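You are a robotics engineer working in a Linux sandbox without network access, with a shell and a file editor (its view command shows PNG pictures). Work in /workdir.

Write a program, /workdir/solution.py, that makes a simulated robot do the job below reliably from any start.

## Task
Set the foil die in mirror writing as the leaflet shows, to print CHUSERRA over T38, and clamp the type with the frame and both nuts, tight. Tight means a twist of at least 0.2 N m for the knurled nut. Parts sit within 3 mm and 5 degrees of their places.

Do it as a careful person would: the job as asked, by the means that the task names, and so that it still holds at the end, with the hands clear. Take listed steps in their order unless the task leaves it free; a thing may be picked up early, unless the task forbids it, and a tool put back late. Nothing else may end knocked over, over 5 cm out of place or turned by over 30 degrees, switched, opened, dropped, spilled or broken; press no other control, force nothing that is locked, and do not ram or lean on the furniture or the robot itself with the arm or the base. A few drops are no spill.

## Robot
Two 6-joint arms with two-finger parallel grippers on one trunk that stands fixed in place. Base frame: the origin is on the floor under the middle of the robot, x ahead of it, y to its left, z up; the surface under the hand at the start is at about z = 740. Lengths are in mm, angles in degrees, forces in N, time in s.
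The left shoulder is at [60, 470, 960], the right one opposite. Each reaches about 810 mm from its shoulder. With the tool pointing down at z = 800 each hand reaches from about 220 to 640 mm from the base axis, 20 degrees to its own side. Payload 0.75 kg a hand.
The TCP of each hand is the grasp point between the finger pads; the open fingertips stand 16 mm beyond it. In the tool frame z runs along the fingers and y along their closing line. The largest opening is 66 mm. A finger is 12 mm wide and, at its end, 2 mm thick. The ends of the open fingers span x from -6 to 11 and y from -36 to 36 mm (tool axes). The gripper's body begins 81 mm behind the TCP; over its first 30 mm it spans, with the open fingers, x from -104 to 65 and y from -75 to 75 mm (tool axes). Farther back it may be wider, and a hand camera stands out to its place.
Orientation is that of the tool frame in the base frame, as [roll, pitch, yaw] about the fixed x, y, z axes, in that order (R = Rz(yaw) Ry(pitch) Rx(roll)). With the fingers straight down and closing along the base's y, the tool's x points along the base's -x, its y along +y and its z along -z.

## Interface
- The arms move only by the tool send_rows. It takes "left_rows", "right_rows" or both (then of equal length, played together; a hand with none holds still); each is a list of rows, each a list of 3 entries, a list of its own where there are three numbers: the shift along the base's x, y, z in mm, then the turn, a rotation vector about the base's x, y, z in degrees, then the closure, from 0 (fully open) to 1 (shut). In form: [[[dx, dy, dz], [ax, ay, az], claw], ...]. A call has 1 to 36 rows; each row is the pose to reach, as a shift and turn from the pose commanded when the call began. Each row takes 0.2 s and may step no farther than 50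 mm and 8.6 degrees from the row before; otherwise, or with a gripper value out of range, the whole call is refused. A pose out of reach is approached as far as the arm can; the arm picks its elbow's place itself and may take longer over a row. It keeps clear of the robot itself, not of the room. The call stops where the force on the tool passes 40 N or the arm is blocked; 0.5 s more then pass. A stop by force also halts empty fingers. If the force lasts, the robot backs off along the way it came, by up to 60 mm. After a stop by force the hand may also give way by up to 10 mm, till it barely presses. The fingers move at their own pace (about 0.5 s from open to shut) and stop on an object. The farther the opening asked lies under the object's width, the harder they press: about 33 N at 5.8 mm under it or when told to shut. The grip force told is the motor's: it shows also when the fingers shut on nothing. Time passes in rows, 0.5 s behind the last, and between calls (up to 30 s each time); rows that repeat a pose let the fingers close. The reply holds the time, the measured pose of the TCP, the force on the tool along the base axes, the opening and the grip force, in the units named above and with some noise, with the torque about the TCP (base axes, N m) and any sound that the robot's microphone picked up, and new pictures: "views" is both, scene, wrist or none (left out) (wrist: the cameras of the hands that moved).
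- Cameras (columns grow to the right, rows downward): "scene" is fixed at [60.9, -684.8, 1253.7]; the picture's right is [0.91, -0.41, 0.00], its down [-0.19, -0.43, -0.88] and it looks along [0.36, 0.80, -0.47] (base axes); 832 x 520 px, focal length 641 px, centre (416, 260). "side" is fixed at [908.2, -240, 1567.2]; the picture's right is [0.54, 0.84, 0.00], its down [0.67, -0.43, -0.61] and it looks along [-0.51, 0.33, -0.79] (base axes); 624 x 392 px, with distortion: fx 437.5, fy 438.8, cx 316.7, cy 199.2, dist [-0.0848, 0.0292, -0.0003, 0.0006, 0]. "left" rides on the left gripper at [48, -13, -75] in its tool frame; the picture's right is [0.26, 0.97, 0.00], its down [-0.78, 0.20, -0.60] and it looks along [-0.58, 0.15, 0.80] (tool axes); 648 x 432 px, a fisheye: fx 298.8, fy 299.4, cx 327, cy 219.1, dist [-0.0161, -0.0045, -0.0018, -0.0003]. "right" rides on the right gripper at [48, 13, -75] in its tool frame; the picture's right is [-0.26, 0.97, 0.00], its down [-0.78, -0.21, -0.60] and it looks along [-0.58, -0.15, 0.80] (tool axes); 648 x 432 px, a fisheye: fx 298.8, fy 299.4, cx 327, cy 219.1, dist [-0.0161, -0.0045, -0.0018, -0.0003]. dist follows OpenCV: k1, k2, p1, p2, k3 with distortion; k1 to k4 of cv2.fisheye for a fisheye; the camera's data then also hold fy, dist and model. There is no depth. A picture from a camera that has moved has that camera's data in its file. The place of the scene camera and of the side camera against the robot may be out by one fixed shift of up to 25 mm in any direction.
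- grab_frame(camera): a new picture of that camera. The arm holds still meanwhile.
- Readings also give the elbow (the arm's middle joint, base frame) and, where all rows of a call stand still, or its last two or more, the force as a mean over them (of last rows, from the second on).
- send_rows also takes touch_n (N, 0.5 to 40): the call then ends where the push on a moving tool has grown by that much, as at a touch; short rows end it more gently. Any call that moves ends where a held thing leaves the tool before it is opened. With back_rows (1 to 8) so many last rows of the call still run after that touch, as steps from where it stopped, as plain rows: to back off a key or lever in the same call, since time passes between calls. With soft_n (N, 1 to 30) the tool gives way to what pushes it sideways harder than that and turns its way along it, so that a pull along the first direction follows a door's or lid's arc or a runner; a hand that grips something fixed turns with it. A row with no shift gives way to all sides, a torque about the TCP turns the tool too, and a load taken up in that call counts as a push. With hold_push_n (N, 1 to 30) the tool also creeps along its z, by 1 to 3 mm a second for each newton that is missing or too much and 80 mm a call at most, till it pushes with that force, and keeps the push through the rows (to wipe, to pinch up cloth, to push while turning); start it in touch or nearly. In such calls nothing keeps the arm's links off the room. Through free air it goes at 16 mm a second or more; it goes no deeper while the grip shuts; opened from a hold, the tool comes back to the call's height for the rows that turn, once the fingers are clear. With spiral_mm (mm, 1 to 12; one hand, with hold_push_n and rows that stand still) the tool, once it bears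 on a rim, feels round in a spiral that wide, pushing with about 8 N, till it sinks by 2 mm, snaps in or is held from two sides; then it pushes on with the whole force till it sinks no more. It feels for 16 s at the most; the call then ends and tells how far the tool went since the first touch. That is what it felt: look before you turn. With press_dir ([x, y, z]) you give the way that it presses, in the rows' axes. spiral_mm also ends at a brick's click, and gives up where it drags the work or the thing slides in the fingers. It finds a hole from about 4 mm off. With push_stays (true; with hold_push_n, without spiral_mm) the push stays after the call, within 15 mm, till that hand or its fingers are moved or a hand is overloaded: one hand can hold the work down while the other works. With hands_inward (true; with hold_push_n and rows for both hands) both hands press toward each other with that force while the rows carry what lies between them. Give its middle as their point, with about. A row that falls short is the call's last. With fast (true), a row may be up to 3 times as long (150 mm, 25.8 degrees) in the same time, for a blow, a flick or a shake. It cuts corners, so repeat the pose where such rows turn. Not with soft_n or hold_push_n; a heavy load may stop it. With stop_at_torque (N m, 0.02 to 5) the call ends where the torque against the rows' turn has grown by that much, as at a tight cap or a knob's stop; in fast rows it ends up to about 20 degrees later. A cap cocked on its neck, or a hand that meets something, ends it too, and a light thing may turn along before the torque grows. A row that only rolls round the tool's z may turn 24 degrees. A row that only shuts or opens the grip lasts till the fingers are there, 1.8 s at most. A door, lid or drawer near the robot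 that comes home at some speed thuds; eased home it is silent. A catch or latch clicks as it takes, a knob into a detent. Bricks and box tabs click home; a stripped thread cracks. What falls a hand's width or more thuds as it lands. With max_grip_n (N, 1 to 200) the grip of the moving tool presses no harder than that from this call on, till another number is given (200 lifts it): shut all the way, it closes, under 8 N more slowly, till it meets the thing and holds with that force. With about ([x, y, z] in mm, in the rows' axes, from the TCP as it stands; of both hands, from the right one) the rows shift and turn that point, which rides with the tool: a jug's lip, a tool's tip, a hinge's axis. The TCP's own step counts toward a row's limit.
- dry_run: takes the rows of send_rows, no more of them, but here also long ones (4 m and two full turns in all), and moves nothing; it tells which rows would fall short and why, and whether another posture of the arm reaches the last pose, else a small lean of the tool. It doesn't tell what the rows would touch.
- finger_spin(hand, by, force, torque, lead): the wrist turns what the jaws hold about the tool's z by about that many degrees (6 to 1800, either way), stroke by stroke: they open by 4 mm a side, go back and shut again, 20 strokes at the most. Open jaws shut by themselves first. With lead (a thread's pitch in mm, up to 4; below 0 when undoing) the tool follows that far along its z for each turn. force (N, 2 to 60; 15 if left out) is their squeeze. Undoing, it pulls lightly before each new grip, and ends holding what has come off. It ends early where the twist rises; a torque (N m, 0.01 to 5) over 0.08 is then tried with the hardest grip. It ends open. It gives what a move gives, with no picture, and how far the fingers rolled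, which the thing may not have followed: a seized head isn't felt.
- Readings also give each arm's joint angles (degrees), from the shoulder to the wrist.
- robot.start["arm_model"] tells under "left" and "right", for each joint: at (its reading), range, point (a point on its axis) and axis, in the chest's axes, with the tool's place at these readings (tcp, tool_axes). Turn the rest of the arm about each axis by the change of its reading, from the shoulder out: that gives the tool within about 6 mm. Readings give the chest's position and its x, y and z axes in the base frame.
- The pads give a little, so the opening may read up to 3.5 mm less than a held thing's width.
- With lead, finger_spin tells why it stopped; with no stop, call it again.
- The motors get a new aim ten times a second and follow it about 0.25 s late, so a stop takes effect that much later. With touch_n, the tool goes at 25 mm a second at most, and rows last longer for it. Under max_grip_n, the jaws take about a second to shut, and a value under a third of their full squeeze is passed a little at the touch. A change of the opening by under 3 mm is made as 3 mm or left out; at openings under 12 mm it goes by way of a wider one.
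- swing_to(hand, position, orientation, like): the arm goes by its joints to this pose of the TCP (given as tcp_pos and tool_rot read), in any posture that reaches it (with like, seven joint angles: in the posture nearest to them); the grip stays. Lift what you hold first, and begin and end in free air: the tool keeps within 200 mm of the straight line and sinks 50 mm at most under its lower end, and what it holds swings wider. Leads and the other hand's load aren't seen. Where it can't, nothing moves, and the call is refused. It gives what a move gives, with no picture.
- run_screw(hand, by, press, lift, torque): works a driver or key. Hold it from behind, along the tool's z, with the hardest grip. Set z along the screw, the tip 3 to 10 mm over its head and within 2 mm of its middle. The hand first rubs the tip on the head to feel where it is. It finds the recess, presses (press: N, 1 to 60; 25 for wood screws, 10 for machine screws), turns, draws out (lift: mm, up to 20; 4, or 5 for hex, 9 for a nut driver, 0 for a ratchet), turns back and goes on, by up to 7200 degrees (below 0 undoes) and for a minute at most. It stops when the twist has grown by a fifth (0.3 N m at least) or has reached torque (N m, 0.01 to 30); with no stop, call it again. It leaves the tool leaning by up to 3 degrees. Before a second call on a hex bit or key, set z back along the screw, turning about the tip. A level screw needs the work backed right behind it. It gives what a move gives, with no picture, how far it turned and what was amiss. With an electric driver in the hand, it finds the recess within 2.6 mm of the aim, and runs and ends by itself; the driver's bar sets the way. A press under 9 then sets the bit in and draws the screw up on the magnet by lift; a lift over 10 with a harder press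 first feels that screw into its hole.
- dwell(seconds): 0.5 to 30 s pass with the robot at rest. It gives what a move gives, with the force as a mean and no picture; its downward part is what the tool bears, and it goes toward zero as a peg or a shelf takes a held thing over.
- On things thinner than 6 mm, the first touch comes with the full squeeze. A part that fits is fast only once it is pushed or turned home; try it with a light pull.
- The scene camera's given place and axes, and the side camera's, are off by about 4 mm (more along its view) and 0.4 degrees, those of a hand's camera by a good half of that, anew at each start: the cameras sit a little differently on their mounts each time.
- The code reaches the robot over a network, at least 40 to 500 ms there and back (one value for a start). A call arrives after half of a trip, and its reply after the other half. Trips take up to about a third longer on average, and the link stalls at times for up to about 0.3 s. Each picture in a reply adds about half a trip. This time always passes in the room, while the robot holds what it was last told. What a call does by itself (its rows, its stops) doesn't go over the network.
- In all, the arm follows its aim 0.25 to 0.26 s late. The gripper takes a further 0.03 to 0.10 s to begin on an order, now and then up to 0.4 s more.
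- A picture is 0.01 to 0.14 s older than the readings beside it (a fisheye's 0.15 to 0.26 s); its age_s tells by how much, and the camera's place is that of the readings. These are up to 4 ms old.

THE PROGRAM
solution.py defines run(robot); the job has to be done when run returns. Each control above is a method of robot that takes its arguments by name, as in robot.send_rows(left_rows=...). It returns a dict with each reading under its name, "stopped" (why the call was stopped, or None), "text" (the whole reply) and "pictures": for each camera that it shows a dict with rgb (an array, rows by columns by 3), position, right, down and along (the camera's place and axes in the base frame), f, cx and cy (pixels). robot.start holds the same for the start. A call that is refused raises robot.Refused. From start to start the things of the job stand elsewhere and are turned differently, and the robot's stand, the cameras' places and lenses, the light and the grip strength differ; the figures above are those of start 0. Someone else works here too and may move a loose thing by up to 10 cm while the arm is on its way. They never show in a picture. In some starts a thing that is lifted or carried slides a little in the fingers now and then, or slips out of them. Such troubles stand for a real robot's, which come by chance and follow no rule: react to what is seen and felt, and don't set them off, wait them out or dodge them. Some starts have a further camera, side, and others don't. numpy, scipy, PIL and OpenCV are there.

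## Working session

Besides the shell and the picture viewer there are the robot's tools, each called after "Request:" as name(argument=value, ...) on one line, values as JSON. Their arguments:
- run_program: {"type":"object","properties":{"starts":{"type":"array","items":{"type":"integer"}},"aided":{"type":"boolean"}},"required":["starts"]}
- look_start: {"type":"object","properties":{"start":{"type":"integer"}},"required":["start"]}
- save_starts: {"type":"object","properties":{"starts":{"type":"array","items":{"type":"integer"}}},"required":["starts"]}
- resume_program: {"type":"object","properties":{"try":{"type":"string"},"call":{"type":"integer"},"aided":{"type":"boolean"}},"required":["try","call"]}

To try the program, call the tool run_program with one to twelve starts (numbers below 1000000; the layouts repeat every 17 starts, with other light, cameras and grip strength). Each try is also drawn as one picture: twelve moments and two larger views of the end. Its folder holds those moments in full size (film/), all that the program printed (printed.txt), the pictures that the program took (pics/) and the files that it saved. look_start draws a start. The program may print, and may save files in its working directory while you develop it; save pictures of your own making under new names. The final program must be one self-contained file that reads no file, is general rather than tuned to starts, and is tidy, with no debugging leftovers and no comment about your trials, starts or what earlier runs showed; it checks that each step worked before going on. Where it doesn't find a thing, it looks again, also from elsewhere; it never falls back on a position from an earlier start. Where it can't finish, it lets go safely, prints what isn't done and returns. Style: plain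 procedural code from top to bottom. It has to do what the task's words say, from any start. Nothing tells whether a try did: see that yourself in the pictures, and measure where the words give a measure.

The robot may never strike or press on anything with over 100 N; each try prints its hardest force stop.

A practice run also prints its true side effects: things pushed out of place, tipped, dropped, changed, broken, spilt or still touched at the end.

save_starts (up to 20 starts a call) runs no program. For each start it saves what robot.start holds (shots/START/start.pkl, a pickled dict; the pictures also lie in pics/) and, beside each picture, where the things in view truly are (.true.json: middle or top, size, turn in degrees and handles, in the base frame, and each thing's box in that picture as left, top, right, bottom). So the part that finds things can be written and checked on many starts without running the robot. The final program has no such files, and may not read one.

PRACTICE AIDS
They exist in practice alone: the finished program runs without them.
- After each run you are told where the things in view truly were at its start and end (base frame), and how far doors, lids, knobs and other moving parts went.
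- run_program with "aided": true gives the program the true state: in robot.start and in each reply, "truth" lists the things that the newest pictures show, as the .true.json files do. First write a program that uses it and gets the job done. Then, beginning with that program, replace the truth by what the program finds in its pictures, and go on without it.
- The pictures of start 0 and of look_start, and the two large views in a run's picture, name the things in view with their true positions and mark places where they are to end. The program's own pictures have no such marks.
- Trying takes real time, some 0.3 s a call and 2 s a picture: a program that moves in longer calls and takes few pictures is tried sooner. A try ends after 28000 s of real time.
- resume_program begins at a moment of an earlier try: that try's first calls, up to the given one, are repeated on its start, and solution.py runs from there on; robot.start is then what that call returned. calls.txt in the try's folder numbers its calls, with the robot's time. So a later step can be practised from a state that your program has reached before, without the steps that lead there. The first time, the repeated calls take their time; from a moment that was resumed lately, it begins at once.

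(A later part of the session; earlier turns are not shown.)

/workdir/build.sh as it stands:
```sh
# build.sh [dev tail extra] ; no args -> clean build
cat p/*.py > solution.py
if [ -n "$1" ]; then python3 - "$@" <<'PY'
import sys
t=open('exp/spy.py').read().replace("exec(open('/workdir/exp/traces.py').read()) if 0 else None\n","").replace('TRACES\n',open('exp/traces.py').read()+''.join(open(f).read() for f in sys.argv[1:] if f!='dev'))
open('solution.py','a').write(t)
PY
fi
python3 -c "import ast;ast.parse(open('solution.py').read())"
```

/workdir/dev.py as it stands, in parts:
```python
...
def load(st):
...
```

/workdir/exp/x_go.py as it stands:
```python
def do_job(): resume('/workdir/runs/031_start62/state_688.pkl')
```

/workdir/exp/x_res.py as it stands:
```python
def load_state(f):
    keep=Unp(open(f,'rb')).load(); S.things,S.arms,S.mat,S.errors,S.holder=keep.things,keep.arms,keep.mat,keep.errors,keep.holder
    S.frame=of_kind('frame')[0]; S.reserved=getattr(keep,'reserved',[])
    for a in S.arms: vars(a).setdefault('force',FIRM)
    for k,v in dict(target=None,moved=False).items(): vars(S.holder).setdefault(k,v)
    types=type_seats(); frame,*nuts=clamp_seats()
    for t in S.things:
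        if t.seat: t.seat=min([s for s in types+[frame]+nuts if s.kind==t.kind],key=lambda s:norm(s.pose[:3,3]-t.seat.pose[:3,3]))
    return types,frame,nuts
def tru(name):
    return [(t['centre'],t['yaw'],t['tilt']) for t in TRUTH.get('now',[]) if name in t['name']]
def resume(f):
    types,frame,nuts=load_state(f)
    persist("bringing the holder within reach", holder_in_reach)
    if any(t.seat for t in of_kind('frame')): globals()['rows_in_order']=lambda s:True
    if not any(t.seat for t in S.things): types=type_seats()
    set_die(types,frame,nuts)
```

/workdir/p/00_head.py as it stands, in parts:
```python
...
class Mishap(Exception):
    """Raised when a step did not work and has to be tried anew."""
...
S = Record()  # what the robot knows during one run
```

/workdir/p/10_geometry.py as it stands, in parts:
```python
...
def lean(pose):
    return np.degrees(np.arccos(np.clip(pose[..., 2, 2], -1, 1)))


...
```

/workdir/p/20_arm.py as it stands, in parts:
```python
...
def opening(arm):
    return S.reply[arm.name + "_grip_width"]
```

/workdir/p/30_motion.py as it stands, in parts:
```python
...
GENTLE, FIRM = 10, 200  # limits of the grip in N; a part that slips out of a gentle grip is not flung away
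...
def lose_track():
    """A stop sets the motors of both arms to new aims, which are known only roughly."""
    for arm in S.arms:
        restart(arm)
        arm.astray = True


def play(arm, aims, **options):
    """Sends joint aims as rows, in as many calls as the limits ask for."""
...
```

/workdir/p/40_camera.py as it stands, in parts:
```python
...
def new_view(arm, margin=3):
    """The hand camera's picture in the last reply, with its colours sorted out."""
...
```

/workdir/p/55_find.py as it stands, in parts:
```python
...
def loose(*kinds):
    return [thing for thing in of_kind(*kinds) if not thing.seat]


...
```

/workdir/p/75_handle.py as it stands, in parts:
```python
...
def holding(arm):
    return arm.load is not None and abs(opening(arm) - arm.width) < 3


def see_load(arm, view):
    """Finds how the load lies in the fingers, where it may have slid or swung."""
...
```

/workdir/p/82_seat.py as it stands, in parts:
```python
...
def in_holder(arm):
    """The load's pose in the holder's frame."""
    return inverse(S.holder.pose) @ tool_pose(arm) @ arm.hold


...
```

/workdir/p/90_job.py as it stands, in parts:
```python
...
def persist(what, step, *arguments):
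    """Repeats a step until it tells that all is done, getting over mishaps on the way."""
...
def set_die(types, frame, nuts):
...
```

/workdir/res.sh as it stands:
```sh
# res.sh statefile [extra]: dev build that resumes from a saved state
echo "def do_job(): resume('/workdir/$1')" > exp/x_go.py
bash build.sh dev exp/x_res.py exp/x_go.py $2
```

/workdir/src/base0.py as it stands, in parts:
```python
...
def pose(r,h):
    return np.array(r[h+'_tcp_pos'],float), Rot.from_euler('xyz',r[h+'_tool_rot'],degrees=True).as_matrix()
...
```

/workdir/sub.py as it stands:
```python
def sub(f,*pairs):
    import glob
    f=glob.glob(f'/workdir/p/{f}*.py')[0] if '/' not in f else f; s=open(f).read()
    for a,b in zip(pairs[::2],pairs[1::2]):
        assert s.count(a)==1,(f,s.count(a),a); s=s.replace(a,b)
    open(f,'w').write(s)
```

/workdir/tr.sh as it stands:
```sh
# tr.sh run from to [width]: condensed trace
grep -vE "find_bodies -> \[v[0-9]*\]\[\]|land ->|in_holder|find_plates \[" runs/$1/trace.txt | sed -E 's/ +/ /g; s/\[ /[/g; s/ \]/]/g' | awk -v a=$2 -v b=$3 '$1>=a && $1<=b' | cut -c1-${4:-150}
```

```bash
cd /workdir && grep -vE "find_bodies -> \[v[0-9]*\]\[\]|find_plate|see_holder|land ->|still_there|pick ->|plan_move|advance <|locate|find_again <holder" runs/033_start62/trace.txt | sed -E 's/ +/ /g; s/\[ /[/g; s/ \]/]/g; s/height_on_studs -> nut ([a-z0-9.]+) likely.*/h \1/; s/; the commanded.*//' | awk '{ if ($3=="h") printf " h%s",$4; else printf "\n%s", substr($0,1,135)}' | head -170
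```

```text
 0 2491 ===== nut
 10 2530 put_down right plan(right w24.6 j34.6 th30 tw0 put)
 11 2536 see_load -> v1 <nut [477.4 46.4 797.] yaw -30.2 lean 1 |nut d[-0.6 -0.6 0.] yaw 93 tilt 0> hold [5.4 -0. 19.4] 
 23 2572 seat_nut left seat the first nut 0
 24 2575 see_load -> v4 <nut [396.3 60.9 832.6] yaw -66.3 lean 0 |nut d[-0.7 0.9 0.6] yaw 54 tilt 0> hold [4.3 0. 18.3] 
 25 2576 OFFSET 3.5
 27 2584 in_holder -> [75.6 -0.1 40.2]
 27 2584 feel_in left 3
 28 2584 STOPPED stopped in row 2 (left hand): it sank and bears again, or is held from two sides
 28 2591 in_holder -> [74.9 -0.6 36.4]
 29 2592 see_load -> v5 <nut [395.6 62.8 789.7] yaw -66.5 lean 0 |nut d[-0.4 1.8 0.7] yaw 46 tilt 0> hold [4.9 -0. 17.8]  h36.5 h35.8 h36.4 h37.2
 37 2615 ===== nut
 46 2641 seat_nut right seat the second nut 0
 47 2645 see_load -> v11 <nut [464.1 -77.3 836.] yaw -35.9 lean 2 |nut d[-0.9 0.7 -0.] yaw 101 tilt 0> hold [2.4 -0.1 17.2] 
 48 2646 OFFSET 3.5
 53 2665 in_holder -> [-74.3 0.2 37.6]
 54 2666 in_holder -> [-74.2 0.1 37.6]
 55 2667 see_load -> v12 <nut [456. -75.4 789.4] yaw -36.0 lean 0 |nut d[-0. 0.6 0.4] yaw 107 tilt 0> hold [2.3 -0.1 16.9]  h36.8 h38.3 h36.4 h37.6
 61 2686 ===== nut
 71 2726 put_down left plan(left w24.6 j34.6 th0 tw0 put)
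 72 2729 see_load -> v18 <nut [467.8 105.6 799.4] yaw 150.0 lean 0 |nut d[-0.2 0.6 1.4] yaw 82 tilt 0> hold [2.8 -0.1 15.3] 
 89 2785 put_down right plan(right w24.6 j34.6 th0 tw0 put)
 90 2789 see_load -> v21 <nut [465.7 -172.8 799.1] yaw 179.9 lean 1 |nut d[0.7 0.2 1.1] yaw 172 tilt 0> hold [2. 0. 16.6] 
 106 2838 seat_nut left seat the first nut 0
 107 2841 see_load -> v24 <nut [399.5 54.1 833.1] yaw 114.2 lean 0 |nut d[-0.5 1.1 1.1] yaw 47 tilt 0> hold [1.9 -0.1 16.7] 
 108 2842 OFFSET -3.5
 110 2850 in_holder -> [69.5 -1. 40.7]
 110 2850 feel_in left 3
 111 2866 in_holder -> [69.8 -0.2 40.8]
 112 2869 seat_nut left seat the first nut 1
 114 2872 see_load -> v25 <nut [399.1 54.8 833.5] yaw 114.0 lean 0 |nut d[0.1 0.8 0.5] yaw 46 tilt 1> hold [2. -0. 16.6] 
 121 2898 in_holder -> [73. -1. 40.5]
 121 2898 feel_in left 4
 122 2898 STOPPED stopped in row 2 (left hand): it sank and bears again, or is held from two sides
 122 2910 in_holder -> [76.3 -0.2 37.3]
 123 2911 see_load -> v26 <nut [395. 63.3 791.1] yaw 113.9 lean 1 |nut d[-0. 1.3 1.1] yaw 46 tilt 0> hold [2. -0.1 16.3]  h36.8 h35.1 h36.0 h37.6
 131 2934 ===== nut
 142 2968 seat_nut right seat the second nut 0
 143 2972 see_load -> v32 <nut [465.7 -77. 834.9] yaw 114.3 lean 1 |nut d[-0.3 1. 0.9] yaw 107 tilt 0> hold [2. -0.1 17.] 
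 144 2974 OFFSET -3.5
 148 2989 in_holder -> [-75.6 -5.1 41.3]
 148 2989 feel_in right 3
 149 3006 in_holder -> [-74.5 0.1 37.3]
 150 3006 see_load -> v33 <nut [455.9 -75.4 789.4] yaw 113.5 lean 2 |nut d[-0.1 0.6 0.4] yaw 106 tilt 0> hold [2. -0.2 16.8]  h36.5 h39.3 h36.1 h37.3
 157 3027 ===== nut
 165 3058 put_down left plan(left w24.6 j34.6 th0 tw0 put)
 166 3061 see_load -> v39 <nut [466.8 104.6 801.7] yaw 149.9 lean 0 |nut d[-0.2 0.6 0.7] yaw 83 tilt 0> hold [3. -0.1 17.5] 
 182 3114 put_down right plan(right w24.6 j34.6 th0 tw0 put)
 183 3118 see_load -> v42 <nut [465.7 -172.2 799.7] yaw 179.9 lean 0 |nut d[-0.3 -0.2 0.7] yaw 170 tilt 0> hold [1.4 -0. 16.] 
 196 3153 STOPPED stopped in row 9 (left hand): the held thing left the tool
 196 3156 pick raises Mishap('stopped in row 9 (left hand): the held thing left the tool
 196 3156 advance raises Mishap('stopped in row 9 (left hand): the held thing left the tool
 196 3156 recover
 199 3163 find_again <nut [462.8 106.6 753.] yaw 149.9 lean 0 |nut d[1.8 -1.4 -0.] yaw 82 tilt 0>
 199 3163 examine [462.8 106.6 753.]
 204 3188 find_bodies -> [v45 v46 v47][<nut [460.9 108.7 752.8] yaw 17.2 lean 0 |nut d[-0.1 0.7 -0.2] yaw 82 tilt 0>] 
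 220 3248 seat_nut left seat the first nut 0
 221 3251 see_load -> v52 <nut [400.2 53.3 834.4] yaw -5.9 lean 1 |nut d[-0.8 1.3 1.4] yaw 58 tilt 1> hold [2.6 -0.1 15.1] 
 222 3252 OFFSET 4.5
 224 3260 in_holder -> [77.4 -0.7 40.3]
 224 3260 feel_in left 3
 225 3260 STOPPED stopped in row 2 (left hand): it sank and bears again, or is held from two sides
 225 3272 in_holder -> [75.7 -1.3 35.7]
 226 3273 see_load -> v53 <nut [395.4 63.3 790.] yaw -6.9 lean 0 |nut d[-0.6 1.3 1.] yaw 44 tilt 0> hold [2.8 0. 13.9]  h36.1 h35.4 h36.2 h37.5
 234 3295 ===== nut
 242 3318 seat_nut right seat the second nut 0
 243 3323 see_load -> v59 <nut [464.8 -75.7 833.2] yaw 114.2 lean 0 |nut d[-0.2 0.3 1.2] yaw 106 tilt 0> hold [2.8 -0.1 17.] 
 244 3324 OFFSET 4.5
 247 3335 in_holder -> [-71.6 2.2 41.7]
 247 3335 feel_in right 3
 248 3335 STOPPED stopped in row 2 (right hand): it sank and bears again, or is held from two sides
 248 3352 in_holder -> [-74. 0.8 37.9]
 249 3353 see_load -> v60 <nut [455.5 -75.2 790.3] yaw 113.8 lean 0 |nut d[-0.5 0.8 1.3] yaw 106 tilt 0> hold [2.7 -0.1 16.3]  h37.2 h38.6 h36.3 h36.9
 256 3373 ===== nut
 265 3406 put_down right plan(right w24.6 j34.6 th0 tw0 put)
 266 3410 see_load -> v66 <nut [465.8 -172.9 799.2] yaw 179.8 lean 1 |nut d[-0.2 0.1 1.2] yaw 172 tilt 0> hold [3. 0.1 16.4] 
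 284 3470 put_down left plan(left w24.6 j34.6 th0 tw0 put)
 285 3473 see_load -> v69 <nut [467. 106.5 800.2] yaw 149.9 lean 1 |nut d[-1. 0.5 1.2] yaw 82 tilt 0> hold [3.4 -0.1 16.6] 
 301 3519 seat_nut left seat the first nut 0
 302 3522 see_load -> v72 <nut [398.9 55.7 832.1] yaw 114.0 lean 5 |nut d[-1.1 0.7 0.1] yaw 46 tilt 0> hold [1.6 -0.1 17.2] 
 303 3523 OFFSET -4.5
 305 3531 in_holder -> [69.5 0. 40.1]
 305 3531 feel_in left 3
 306 3548 in_holder -> [69.9 -3.5 40.2]
 307 3551 seat_nut left seat the first nut 1
 309 3554 see_load -> v73 <nut [400.4 51.9 833.7] yaw 114.1 lean 2 |nut d[-0.6 0.9 0.7] yaw 46 tilt 4> hold [2. -0. 16.9] 
 312 3566 in_holder -> [73.8 0.3 40.5]
 312 3566 feel_in left 4
 313 3576 in_holder -> [70.9 -8.6 40.6]
 314 3578 seat_nut left seat the first nut 2
 316 3581 see_load -> v74 <nut [400. 52.1 832.7] yaw 113.8 lean 1 |nut d[-0. 1.1 1.7] yaw 46 tilt 2> hold [2.2 0. 16.3] 
 318 3589 in_holder -> [73.9 0.1 40.2]
 318 3589 feel_in left 5
 319 3589 STOPPED stopped in row 2 (left hand): it sank and bears again, or is held from two sides
 319 3605 in_holder -> [77.9 -0.6 36.3]
 320 3606 see_load -> v75 <nut [395.9 63.2 790.3] yaw 113.2 lean 1 |nut d[-0.1 1.2 1.3] yaw 45 tilt 0> hold [2.3 -0.1 16.1]  h32.0 h35.7 h36.0 h37.4
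 328 3629 ===== nut
 340 3666 seat_nut right seat the second nut 0
 341 3671 see_load -> v81 <nut [466.5 -77. 834.4] yaw 114.2 lean 0 |nut d[-0.5 1. 0.4] yaw 106 tilt 0> hold [2.1 -0.1 16.5] 
 342 3672 OFFSET -4.5
 345 3683 in_holder -> [-76.7 -5.7 41.5]
 345 3683 feel_in right 3
 346 3700 in_holder -> [-78. -3.1 41.8]
 347 3703 seat_nut right seat the second nut 1
 349 3706 see_load -> v82 <nut [464.5 -75.5 832.4] yaw 113.9 lean 1 |nut d[-0.5 0.5 0.4] yaw 106 tilt 1> hold [2.3 -0.1 16.2] 
 352 3718 in_holder -> [-74.1 0.1 38.]
 353 3718 see_load -> v83 <nut [456.2 -75.1 789.6] yaw 113.8 lean 0 |nut d[0.2 0.9 0.6] yaw 106 tilt 0> hold [2.2 -0.2 16.4]  h36.6 h40.5 h36.3 h37.2
 359 3738 ===== nut
 369 3772 STOPPED stopped in row 8 (right hand): the held thing left the tool
 369 3774 pick raises Mishap('stopped in row 8 (right hand): the held thing left the tool
 369 3774 advance raises Mishap('stopped in row 8 (right hand): the held thing left the tool
 369 3774 recover
 375 3782 find_again <nut [456.8 -74.2 753.] yaw 113.9 lean 0>
 375 3782 examine [456.8 -74.2 753.]
 378 3798 find_bodies -> [v89 v90 v91][<nut [455.8 -73.9 781.] yaw 23.2 lean 0 |nut d[-0.2 2.1 -8.] yaw 107 tilt 0>] 
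 393 3863 put_down left plan(left w24.6 j34.6 th0 tw0 put)
 394 3866 see_load -> v96 <nut [468.3 105.3 800.7] yaw 149.8 lean 0 |nut d[-0.7 1.3 0.7] yaw 82 tilt 0> hold [4.2 -0.1 16.1] 
 407 3907 put_down right plan(right w24.6 j34.6 th0 tw0 put)
 408 3912 see_load -> v99 <nut [466. -173.1 806.6] yaw 89.8 lean 2 |nut d[0. 0.9 -0.4] yaw 173 tilt 1> hold [2.6 0.2 8.9] 
 425 3964 seat_nut left seat the first nut 0
 426 3967 see_load -> v102 <nut [400.1 54.3 831.] yaw 114.2 lean 1 |nut d[-0.9 1.3 1.] yaw 47 tilt 0> hold [1.3 -0.1 15.9] 
 427 3969 OFFSET 2.8
 432 3987 in_holder -> [77.6 -0.2 37.9]
 433 3989 in_holder -> [77.5 -0.1 38.]
 434 3989 see_load -> v103 <nut [396. 63. 790.1] yaw 113.6 lean 0 |nut d[-0. 1. 1.1] yaw 46 tilt 0> hold [1.7 -0.1 15.9]  hinf h34.0 h36.7 h36.9
 441 4011 ===== nut
 450 4040 seat_nut right seat the second nut 0
 451 4045 see_load -> v109 <nut [466.2 -75.7 835.3] yaw 23.6 lean 0 |nut d[-0.8 0.3 0.3] yaw 106 tilt 0> hold [2.1 -0. 15.8] 
 452 4047 OFFSET 2.8
 454 4054 in_holder -> [-72.2 1.4 41.6]
 454 4054 feel_in right 3
 455 4054 STOPPED stopped in row 2 (right hand): it sank and bears again, or is held from two sides
 455 4071 in_holder -> [-74.2 -0. 37.5]
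 456 4072 see_load -> v110 <nut [456. -75.2 789.6] yaw 24.5 lean 1 |nut d[0. 0.8 0.6] yaw 107 tilt 0> hold [2. -0.1 15.7]  h36.3 h36.1 h37.3 h37.9
 463 4092 ===== nut
 472 4127 put_down left plan(left w24.6 j34.6 th0 tw0 put)
 473 4130 see_load -> v116 <nut [445.7 128.7 800.7] yaw 149.7 lean 0 |nut d[-0.3 0.7 1.7] yaw 82 tilt 0> hold [2.6 -0.1 15.6] 
 487 4174 put_down right plan(right w24.6 j34.6 th0 tw0 put)
 488 4179 see_load -> v119 <nut [465.9 -172.8 797.3] yaw -180.0 lean 3 |nut d[-0.1 0.2 1.3] yaw 173 tilt 4> hold [2.3 0. 18.6] 
 500 4213 seat_nut left seat the first nut 0
 501 4216 see_load -> v122 <nut [399.9 55.5 831.8] yaw 113.4 lean 1 |nut d[-0.1 1.5 0.8] yaw 46 tilt 0> hold [0.9 -0. 17.9] 
 502 4218 OFFSET -2.8
 505 4229 in_holder -> [70.5 -0.7 40.3]
 505 4229 feel_in left 3
 506 4229 STOPPED stopped in row 2 (left hand): it sank and bears again, or is held from two sides
 506 4241 in_holder -> [74.8 -0.4 36.2]
 507 4242 see_load -> v123 <nut [396.2 63.1 790.] yaw 112.7 lean 0 |nut d[0.2 1.1 1.] yaw 45 tilt 0> hold [1.6 -0. 17.]  h36.6 h35.4 h36.8 h36.8
 515 4264 ===== nut
 523 4287 seat_nut right seat the second nut 0
 524 4292 see_load -> v129 <nut [466.2 -76.7 832.9] yaw 114.2 lean 1 |nut d[-0.8 1.3 -0.1] yaw 106 tilt 0> hold [2.1 -0. 17.4] 
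 525 4293 OFFSET -2.8
 528 4304 in_holder -> [-75.8 -3.6 41.7]
 528 4304 feel_in right 3
 529 4321 in_holder -> [-74.8 -0.5 37.4]
 530 4322 see_load -> v130 <nut [456.3 -75.3 789.4] yaw 114.3 lean 1 |nut d[0.3 0.7 0.4] yaw 106 tilt 0> hold [2.3 -0.2 17.1]  h36.6 h36.6 h37.1 h37.6
 537 4342 ===== nut
 547 4380 put_down left plan(left w24.6 j34.6 th0 tw0 put)
 548 4384 see_load -> v136 <nut [442.2 129.8 799.7] yaw 149.8 lean 0 |nut d[-0.8 0.8 0.7] yaw 82 tilt 0> hold [3.8 -0.1 15.5] 
 564 4435 put_down right plan(right w24.6 j34.6 th0 tw0 put)
 565 4440 see_load -> v139 <nut [466.8 -173. 798.9] yaw 180.0 lean 0 |nut d[-0.2 0. 0.9] yaw 172 tilt 0> hold [1.5 0.1 17.2] 
 582 4491 seat_nut left seat the first nut 0
 583 4494 see_load -> v142 <nut [401.4 55.4 833.3] yaw 113.4 lean 1 |nut d[-0.6 1.4 1.3] yaw 46 tilt 1> hold [-0.5 -0. 15.6] 
 587 4507 in_holder -> [76.5 -0.5 37.2]
 588 4508 see_load -> v143 <nut [396.3 63. 789.8] yaw 112.9 lean 0 |nut d[0.3 1. 0.8] yaw 45 tilt 0> hold [-0.8 -0.1 15.8]  h36.4 h34.4 h36.6 h36.8
 595 4529 ===== nut
 605 4562 seat_nut right seat the second nut 0
 606 4567 see_load -> v149 <nut [465.4 -75.8 835.1] yaw 113.9 lean 1 |nut d[-0.6 1.2 1.1] yaw 106 tilt 0> hold [2.8 -0. 17.2] 
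 609 4576 in_holder -> [-74.6 -0.7 38.4]
 610 4577 see_load -> v150 <nut [456.3 -74.9 789.9] yaw 113.5 lean 0 |nut d[0.3 1.1 0.9] yaw 106 tilt 0> hold [2.8 -0.1 17.3]  h36.7 h36.8 h37.0 h37.7
```

```bash
cd /workdir && cat > exp/x_tip2.py <<'E'
def do_job():
    types,frame,nuts=load_state('/workdir/runs/031_start52/state_570.pkl')
    _,V,_,_=pickle.load(open('/workdir/runs/031_start52/log.pkl','rb'))
    globals()['rows_in_order']=lambda s:True
    arm=S.arms[0]; nut=[t for t in loose('nut')][0]
    arm.load,arm.hold,arm.width,arm.closure,arm.force,arm.parked=nut,V[162]['hold'],25.2,1.0,FIRM,False
    S.arms[1].parked=True; S.arms[1].closure=1-opening(S.arms[1])/66
    lose_track()
    def first():
        if first.done: return True
        first.done=True
        play(arm, [arm.aim], views="wrist")
        see_load(arm, new_view(arm))
        if lean(nut.pose)>14: raise Mishap('tipped')
    first.done=False
    persist('test',first)
    set_die(types,frame,nuts)
E
bash res.sh runs/031_start52/state_570.pkl exp/x_tip2.py; sed -n 598,601p runs/031_start52/calls.txt | cut -c1-200
```

```text
598 2220.5 s send_rows
599 2237.5 s send_rows
600 2238.6 s send_rows
601 2240.8 s send_rows
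```

Request:
resume_program(try="031_start52", call=599, aided=true)

```text
start 52: the program ran to its end; ended at 3316 s after 562 calls; force stops 0; side effects: none; picture: runs/034_start52/film.png
truly, at the start (base frame, mm): type holder middle [486.0, -22.0, 768.0], turned -90.0 degrees; letter c type middle [364.0, 13.0, 754.0], turned 10.0 degrees; letter h type middle [434.0, 218.0, 762.0], turned -180.0 degrees; letter u type middle [414.0, -20.0, 762.0], turned 66.0 degrees; letter s type middle [555.0, 16.0, 762.0], turned -56.0 degrees; letter e type middle [377.0, 131.0, 762.0], turned -110.0 degrees; letter r type middle [377.0, -317.0, 762.0], turned -21.0 degrees; letter r type middle [446.0, 298.0, 762.0], turned 109.0 degrees; letter a type middle [498.0, -354.0, 758.0], turned 153.0 degrees; letter t type middle [446.0, -325.0, 762.0], turned -160.0 degrees; figure three type middle [477.0, 108.0, 762.0], turned -154.0 degrees; figure eight type middle [537.0, -202.0, 762.0], turned -137.0 degrees; clamp frame middle [617.0, 202.0, 751.0], turned 10.0 degrees; knurled nut middle [446.0, -202.0, 753.0], turned -1.0 degrees; knurled nut middle [466.0, -263.0, 753.0], turned -81.0 degrees; letter b type middle [407.0, 170.0, 762.0], turned -90.0 degrees
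truly, at the end (base frame, mm): type holder middle [450.0, -20.0, 768.0], turned -73.0 degrees; letter c type middle [483.0, -63.0, 775.0], turned -73.0 degrees; letter h type middle [478.0, -49.0, 775.0], turned -73.0 degrees; letter u type middle [474.0, -35.0, 775.0], turned -73.0 degrees; letter s type middle [470.0, -22.0, 775.0], turned -73.0 degrees; letter e type middle [466.0, -10.0, 775.0], turned -73.0 degrees; letter r type middle [457.0, 19.0, 775.0], turned -72.0 degrees; letter r type middle [461.0, 5.0, 775.0], turned -72.0 degrees; letter a type middle [452.0, 34.0, 775.0], turned -73.0 degrees; letter t type middle [437.0, -38.0, 775.0], turned -73.0 degrees; figure three type middle [433.0, -26.0, 775.0], turned -73.0 degrees; figure eight type middle [429.0, -13.0, 775.0], turned -73.0 degrees; clamp frame middle [451.0, -21.0, 773.0], turned -73.0 degrees; knurled nut middle [473.0, -92.0, 782.0], turned -30.0 degrees; knurled nut middle [428.0, 51.0, 782.0], turned 6.0 degrees; letter o type middle [472.0, 217.0, 762.0], turned -90.0 degrees
```

```bash
cd /workdir && bash tr.sh 034_start52 0 110 170 | grep -v stroke | head -50; grep -E "turn_nut|DONE" runs/034_start52/trace.txt | cut -c1-100; cat tend.py
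```

```text
 0 2238 ===== test
 1 2239 see_load -> v0 <nut [425. 47.3 793.8] yaw 168.5 lean 1 |nut d[-2. -0.7 0.8] yaw 54 tilt 0> hold [2.9 0.1 15.2] 
 1 2239 ===== setting type C
 1 2239 advance <nut [425. 47.3 793.8] yaw 168.5 lean 1 |nut d[-2. -0.7 0.8] yaw 54 tilt 0> None
 1 2239 plan_move -> plan(left w24.6 j34.6 th0 tw0 put) (4s)
 4 2251 still_there -> False v1 <nut [424.3 45.5 793.8] yaw 168.4 lean 1 |nut d[-4.7 6.5 3.8] yaw -8 tilt 90> 
 4 2251 find_again <nut [424.3 45.5 793.8] yaw 168.4 lean 1 |nut d[-4.7 6.5 3.8] yaw -8 tilt 90>
 4 2251 examine [424.3 45.5 793.8]
 8 2270 find_bodies -> [v2 v3 v4][<nut [427.8 38.1 790.] yaw 171.7 lean 90 |nut d[-1.2 -0.9 0.] yaw -8 tilt 90>] 
 8 2270 pick -> False width 34.3 (35s)
 8 2270 advance <nut [427.8 38.1 790.] yaw 171.7 lean 90 |nut d[-1.2 -0.9 0.] yaw -8 tilt 90> None
 8 2270 plan_move -> plan(left w24.6 j36.6 th70 tw11 put) (10s)
 11 2292 still_there -> True v5 <nut [427.8 38. 790.] yaw 171.6 lean 90 |nut d[-1.2 -1. 0.] yaw -8 tilt 90> 
 16 2307 pick -> True width 23.6 (25s)
 16 2307 put_down left plan(left w24.6 j36.6 th70 tw11 put)
 18 2318 see_load -> v6 <nut [538.9 100.1 793.4] yaw -0.4 lean 22 |nut d[-1.1 0.1 0.4] yaw 157 tilt 158> hold [6.9 -0. 16.3] 
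 23 2331 still_there -> True v7 <nut [539.6 71.9 753.1] yaw -0.3 lean 0 |nut d[-1.4 -1.1 0.1] yaw 156 tilt 180> 
 23 2331 ===== setting type H
 23 2331 ===== setting type U
 23 2331 ===== setting type S
 23 2331 ===== setting type E
 23 2331 ===== setting type R
 23 2331 ===== setting type R
 23 2331 ===== setting type A
 23 2331 ===== setting type T
 23 2331 ===== setting type 3
 23 2331 ===== setting type 8
 23 2331 ===== lining up the type and putting on the frame
 23 2331 ===== putting on the first nut
 23 2331 ===== putting on the second nut
 23 2331 advance <nut [539.6 71.9 753.1] yaw -0.3 lean 0 |nut d[-1.4 -1.1 0.1] yaw 156 tilt 180> seat the second nut
 23 2331 plan_move -> plan(left w24.6 j34.6 th20 tw0 put) (4s)
 25 2343 still_there -> True v8 <nut [539.7 72. 753.1] yaw -0.3 lean 0 |nut d[-1.3 -1. 0.1] yaw 156 tilt 180> 
 32 2366 pick -> True width 25.2 (21s)
 32 2366 put_down left plan(left w24.6 j34.6 th20 tw0 put)
 33 2371 see_load -> v9 <nut [487.3 151.3 799.2] yaw -30.2 lean 0 |nut d[-0.7 -0.7 1.2] yaw 126 tilt 180> hold [5.2 -0.1 19.2] 
 38 2384 still_there -> True v10 <nut [496. 140.4 753.1] yaw -30.3 lean 0 |nut d[1. -2.6 0.1] yaw 127 tilt 180> 
 38 2384 advance <nut [496. 140.4 753.1] yaw -30.3 lean 0 |nut d[1. -2.6 0.1] yaw 127 tilt 180> seat the second nut
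 38 2384 plan_move -> plan(left w24.6 j34.6 th0 tw0 SEAT) 
 40 2389 still_there -> True v11 <nut [494.2 142.3 753.1] yaw -30.3 lean 0 |nut d[-0.8 -0.7 0.1] yaw 127 tilt 180> 
 45 2405 pick -> True width 25.2 (13s)
 45 2405 seat_nut left seat the second nut 0
 46 2409 see_load -> v12 <nut [434. 47.9 833.8] yaw 18.4 lean 0 |nut d[-2. -1.1 0.8] yaw 176 tilt 179> hold [1.8 -0.1 16.] 
 46 2409 see_holder v12 <holder [449.3 -21.1 767.7] yaw -71.3 lean 0 |holder d[-1.7 -1.1 -0.3] yaw -71 tilt 0> s0.92
 55 2438 see_load -> v13 <nut [425.1 49.9 785.4] yaw 18.6 lean 1 |nut d[-1.9 -1.1 1.4] yaw 177 tilt 180> hold [2. -0.1 15.6] 
 58 2446 see_holder v14 <holder [449.2 -21. 768.1] yaw -71.6 lean 0 |holder d[-1.8 -1. 0.1] yaw -71 tilt 0> s0.82
 58 2446 height_on_studs -> nut 30.5 likely 36.0 s0.94 v14 <nut [425.3 50.1 783.7] yaw -71.6 lean 0 |nut d[-1.7 -0.9 1.7] yaw 177 tilt 180> 
 59 2452 see_holder v15 <holder [449.2 -20.9 768.1] yaw -71.6 lean 0 |holder d[-1.8 -0.9 0.1] yaw -71 tilt 0> s0.99
 59 2452 height_on_studs -> nut 33.9 likely 36.0 s0.96 v15 <nut [425.5 50.3 786.9] yaw -71.6 lean 0 |nut d[-1.5 -0.7 4.9] yaw 177 tilt 180> 
 61 2461 see_holder v16 <holder [450.5 -22.4 767.7] yaw -71.0 lean 0 |holder d[-0.5 -2.4 -0.3] yaw -71 tilt 0> s0.88
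 218 2803  turn_nut -> the first nut 0.19 False (235s)
 305 2917  turn_nut -> the first nut 0.19 True (201s)
 409 3062  turn_nut -> the second nut 0.19 False (188s)
 483 3167  turn_nut -> the second nut 0.19 True (169s)
 500 3201  turn_nut -> the first nut 0.3 True (47s)
 527 3244  turn_nut -> the second nut 0.3 True (84s)
 546 3280  turn_nut -> the first nut 0.3 True (49s)
 561 3312  turn_nut -> the second nut 0.3 True (39s)
 561 3312  DONE
# final truth in the holder's frame: tend.py RUN...
from d2 import *
import sys
S.holder=Record(pose=np.eye(4)); SE=type_seats()
def offs(T):
    H=[t for t in T if t['name']=='type holder'][0]; P=inverse(shift(*H['centre'][:2],748)@turn(Z,H['yaw'])); out=[]
    ty=[(apply(P,np.array([t['centre']]))[0],t) for t in T if t['name'].endswith(' type')]
    for s in SE:
        p,t=min(ty,key=lambda e:norm(e[0]-s.pose[:3,3]-[0,0,14]),default=(None,None)); d=p-s.pose[:3,3]-[0,0,14]
        g=t['name'].split()[1]; g=NAMES.get(g,g.upper())
        out.append(f"{s.glyph}{d[0]:+.1f}"+('' if g==s.glyph and abs(d[1])<1.6 and abs(d[2])<1.1 and t['tilt']<4 and abs((t['yaw']-H['yaw']+180)%360-180)<4 else f"!{g}{d[1:]}t{t['tilt']}y{t['yaw']-H['yaw']}"))
    for t in T:
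        if t['name'] in('clamp frame','knurled nut'):
            p=apply(P,np.array([t['centre']]))[0]
            if abs(p[0])<100 and abs(p[1])<45: out.append(f"{t['name'].split()[1]}z{p[2]:.0f}")
    return ' '.join(out)
for run in sys.argv[1:]:
    openrun(run); L=[l for l in open(f'runs/{run}/trace.txt')]
    c=[int(l.split()[0]) for l in L if '===== lining up the type' in l]
    print(run,'slides',sum('adjust_type <' in l for l in L),'calls',len(R.LOG),'t',R.LOG[-1][2]['clock'])
    full=lambda V:sum(t['name'].endswith(' type') for t in V['truth'])>=11 and any(t['name']=='type holder' for t in V['truth'])
    if c:
        b=[V for V in R.V if V['call']<=c[0] and full(V)]; e=[V for V in R.V if full(V)]
        print('   before',offs(b[-1]['truth'])); print('   end   ',offs(e[-1]['truth']))
```

```bash
cd /workdir && python3 - <<'E'
from sub import sub
sub('84','''    """Lowers the load over the studs to a pose in the holder. Tells whether it got there; if not, it is lifted again."""
''','''    """Lowers the load over the studs to a pose in the holder. Tells whether it got there; if not, it is lifted again.

    A nut that bears on top of its stud may slide or swing in the fingers, so the camera has to confirm what the hand feels.
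    """
''','''    if in_holder(arm)[2, 3] < pose[2, 3] + 2.6 and holding(arm):''','''    if arm.load.kind == "nut":
        play(arm, [arm.aim], views="wrist")
        see_load(arm, new_view(arm))
    if in_holder(arm)[2, 3] < pose[2, 3] + 3.2 and lean(in_holder(arm)) < 14 and holding(arm):''',
'''    felt = in_holder(arm)[2, 3]
    play(arm, [arm.aim], views="wrist")
    see_load(arm, new_view(arm))
    if lean(nut.pose) > 14:
        raise Mishap("the nut has tipped over its stud")
    nut.pose, nut.seat = S.holder.pose @ seat.pose, seat
''','''    felt, nut.seat = in_holder(arm)[2, 3], seat
''')
E
sed -n 20,95p p/84_clamp.py; bash tr.sh 034_start52 58 200 130 | grep -v "stroke\|see_holder" | head -40
```

```text
def feel_in(arm, spiral):
    """Lets the hand feel round for the hole and push the load home."""
    S.reply = S.robot.send_rows(**{arm.name + "_rows": [[[0, 0, 0], [0, 0, 0], arm.closure]] * 2},
                                hold_push_n=5, spiral_mm=spiral, press_dir=[0, 0, -1])
    lose_track()


def put_over_studs(arm, pose, spiral=3):
    """Lowers the load over the studs to a pose in the holder. Tells whether it got there; if not, it is lifted again.

    A nut that bears on top of its stud may slide or swing in the fingers, so the camera has to confirm what the hand feels.
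    """
    over = placed(pose, np.r_[pose[:2, 3], STUD_TOP + 7])
    land(arm, tool_for(arm, over), 0.9)
    move(arm, tool_for(arm, shift(0, 0, -15) @ over), pace=1.5)
    if in_holder(arm)[2, 3] > STUD_TOP - 1.4:
        feel_in(arm, spiral)
    elif pose[2, 3] < THREAD_START:
        move(arm, tool_for(arm, shift(0, 0, -3) @ pose), pace=2)
    if arm.load.kind == "nut":
        play(arm, [arm.aim], views="wrist")
        see_load(arm, new_view(arm))
    if in_holder(arm)[2, 3] < pose[2, 3] + 3.2 and lean(in_holder(arm)) < 14 and holding(arm):
        return True
    move(arm, shift(0, 0, 30) @ arm.goal)
    return False


def height_on_studs(thing, view, likely):
    """How high in the holder a view shows the frame or a nut; infinite if it does not show it over its studs."""
    see_holder(view, place(thing))
    x, lowest = (0, FRAME_SEAT) if thing.kind == "frame" else (thing.seat.pose[0, 3], NUT_SEAT)
    poses = [S.holder.pose @ shift(x, 0, height) for height in (likely, *np.arange(lowest, STUD_TOP + 3, 4))]
    share = refit_from(poses, thing, [view], [0.3, 0.3, 0.3, 0.3, 0.3, 3], (4, 3, 2, 2), 0.05)
    return (inverse(S.holder.pose) @ thing.pose)[2, 3] if share > 0.5 else np.inf


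def heights_seen(thing, view, likely):
    """The height of the frame or a nut by a view, and then by as many further ones as are asked for."""
    return (height_on_studs(thing, one, likely) for one in chain([view], close_views(place(thing) + 15 * UP, 3)))


def sits_at(thing, view, height):
    """Whether the frame or a nut is down on its studs to about a height."""
    return any(seen < height + 3.5 for seen in heights_seen(thing, view, height))


def seat_frame(arm, seat, attempt):
    frame = arm.load
    aim_at(arm, shift(0, 45 * (-1) ** attempt, 0) @ seat.pose)
    if not put_over_studs(arm, seat.pose):
        return False
    frame.pose, S.lined_up = S.holder.pose @ seat.pose, False
    if sits_at(frame, let_go(arm, WIDEST), FRAME_SEAT):
        frame.pose, frame.seat = S.holder.pose @ seat.pose, seat
    else:
        find_again(frame)
    return True


def seat_nut(arm, seat, attempt):
    """Sets the held nut on the top of its thread. One that slides down past the thread lies upside down."""
    nut, ways = arm.load, seat.ways[:, 0]
    pose = ways[effort(arm, tool_for(arm, ways), NUT_JAWS, room_without(nut)).argmin()]
    aim_at(arm, pose)
    if lean(tool_for(arm, pose)) < 158:
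        raise Mishap("the nut has swung in the fingers")
    if not put_over_studs(arm, pose, 3 + attempt):
        return False
    felt, nut.seat = in_holder(arm)[2, 3], seat
    seen = [height for height in heights_seen(nut, let_go(arm, NUT_JAWS), THREAD_START) if height < THREAD_START + 3.5]
    nut.pose = S.holder.pose @ seat.pose
    if not seen:
        nut.seat = None
 58 2446 height_on_studs -> nut 30.5 likely 36.0 s0.94 v14 <nut [425.3 50.1 783.7] yaw -71.6 lean 0 |nut d[-1.7 -0.9 1.7] yaw 177 
 59 2452 height_on_studs -> nut 33.9 likely 36.0 s0.96 v15 <nut [425.5 50.3 786.9] yaw -71.6 lean 0 |nut d[-1.5 -0.7 4.9] yaw 177 
 61 2461 height_on_studs -> nut 29.8 likely 36.0 s0.92 v16 <nut [425.9 48.8 782.4] yaw -71.0 lean 0 |nut d[-1.1 -2.2 0.4] yaw 177 
 62 2468 height_on_studs -> nut 29.5 likely 36.0 s0.98 v17 <nut [425.7 50.2 782.3] yaw -71.4 lean 0 |nut d[-1.3 -0.8 0.3] yaw 177 
 62 2468 advance <nut [425.6 50.1 781.8] yaw -71.4 lean 180 |nut d[-1.4 -0.9 -0.2] yaw 177 tilt 180> None
 62 2468 plan_move -> plan(left w24.6 j34.6 th140 tw0 put) (9s)
 65 2491 still_there -> True v18 <nut [426. 49.8 781.8] yaw -71.4 lean 180 |nut d[-1. -1.2 -0.2] yaw 177 tilt 180> 
 70 2507 pick -> True width 23.6 (28s)
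 70 2507 put_down left plan(left w24.6 j34.6 th140 tw0 put)
 72 2518 see_load -> v19 <nut [493. 290.2 795.1] yaw -90.4 lean 71 |nut d[-0. -0.8 0.1] yaw -1 tilt 91> hold [6.7 0.1 11.3] 
 77 2531 still_there -> True v20 <nut [493.4 264.5 760.9] yaw -91.6 lean 90 |nut d[0.4 -0.5 0.9] yaw -1 tilt 90> 
 77 2531 advance <nut [493.4 264.5 760.9] yaw -91.6 lean 90 |nut d[0.4 -0.5 0.9] yaw -1 tilt 90> seat the second nut
 77 2531 plan_move -> plan(left w24.6 j34.6 th50 tw0 put) (9s)
 79 2547 still_there -> True v21 <nut [493.2 263. 760.9] yaw -91.3 lean 90 |nut d[0.2 -2. 0.9] yaw -1 tilt 90> 
 84 2563 pick -> True width 23.6 (21s)
 84 2563 put_down left plan(left w24.6 j34.6 th50 tw0 put)
 85 2569 see_load -> v22 <nut [538.6 241.3 792.] yaw -90.4 lean 7 |nut d[-0.4 -0.7 1.] yaw 22 tilt 7> hold [5.8 -0.1 17.2] 
 90 2582 still_there -> True v23 <nut [542.1 214.9 753.1] yaw -90.3 lean 0 |nut d[0.1 -1.1 0.1] yaw 21 tilt 0> 
 90 2582 advance <nut [542.1 214.9 753.1] yaw -90.3 lean 0 |nut d[0.1 -1.1 0.1] yaw 21 tilt 0> seat the second nut
 90 2582 plan_move -> plan(left w24.6 j34.6 th0 tw0 SEAT) 
 92 2589 still_there -> True v24 <nut [541.9 214.9 753.1] yaw -90.3 lean 0 |nut d[-0.1 -1.1 0.1] yaw 21 tilt 0> 
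 98 2608 pick -> True width 25.2 (16s)
 98 2608 seat_nut left seat the second nut 0
 99 2613 see_load -> v25 <nut [435.2 48.9 836.1] yaw -41.5 lean 0 |nut d[-1.8 -1.1 1.1] yaw 70 tilt 1> hold [3.5 0. 17.5] 
 102 2622 feel_in left 3
 103 2622 STOPPED stopped in row 2 (left hand): it sank and bears again, or is held from two sides; the commanded pose is now the 
 104 2630 see_load -> v26 <nut [425.6 50.5 789.9] yaw -41.2 lean 1 |nut d[-1.4 -0.5 0.9] yaw 55 tilt 0> hold [6. 0. 14.5] 
 107 2637 height_on_studs -> nut 37.1 likely 36.0 s0.82 v27 <nut [425.9 50. 789.6] yaw -71.5 lean 0 |nut d[-1.1 -1. 0.6] yaw 55 ti
 109 2644 height_on_studs -> nut 37.1 likely 36.0 s0.97 v28 <nut [425.5 50.3 789.9] yaw -71.4 lean 0 |nut d[-1.5 -0.7 0.9] yaw 55 
 111 2653 height_on_studs -> nut 37.3 likely 36.0 s0.86 v29 <nut [426. 50.1 789.7] yaw -71.3 lean 0 |nut d[-1. -0.9 0.7] yaw 55 ti
 112 2660 height_on_studs -> nut 36.3 likely 36.0 s0.91 v30 <nut [425.5 50.2 788.8] yaw -71.5 lean 0 |nut d[-1.5 -0.8 -0.2] yaw 55
 112 2660 ===== tightening the first nut
```

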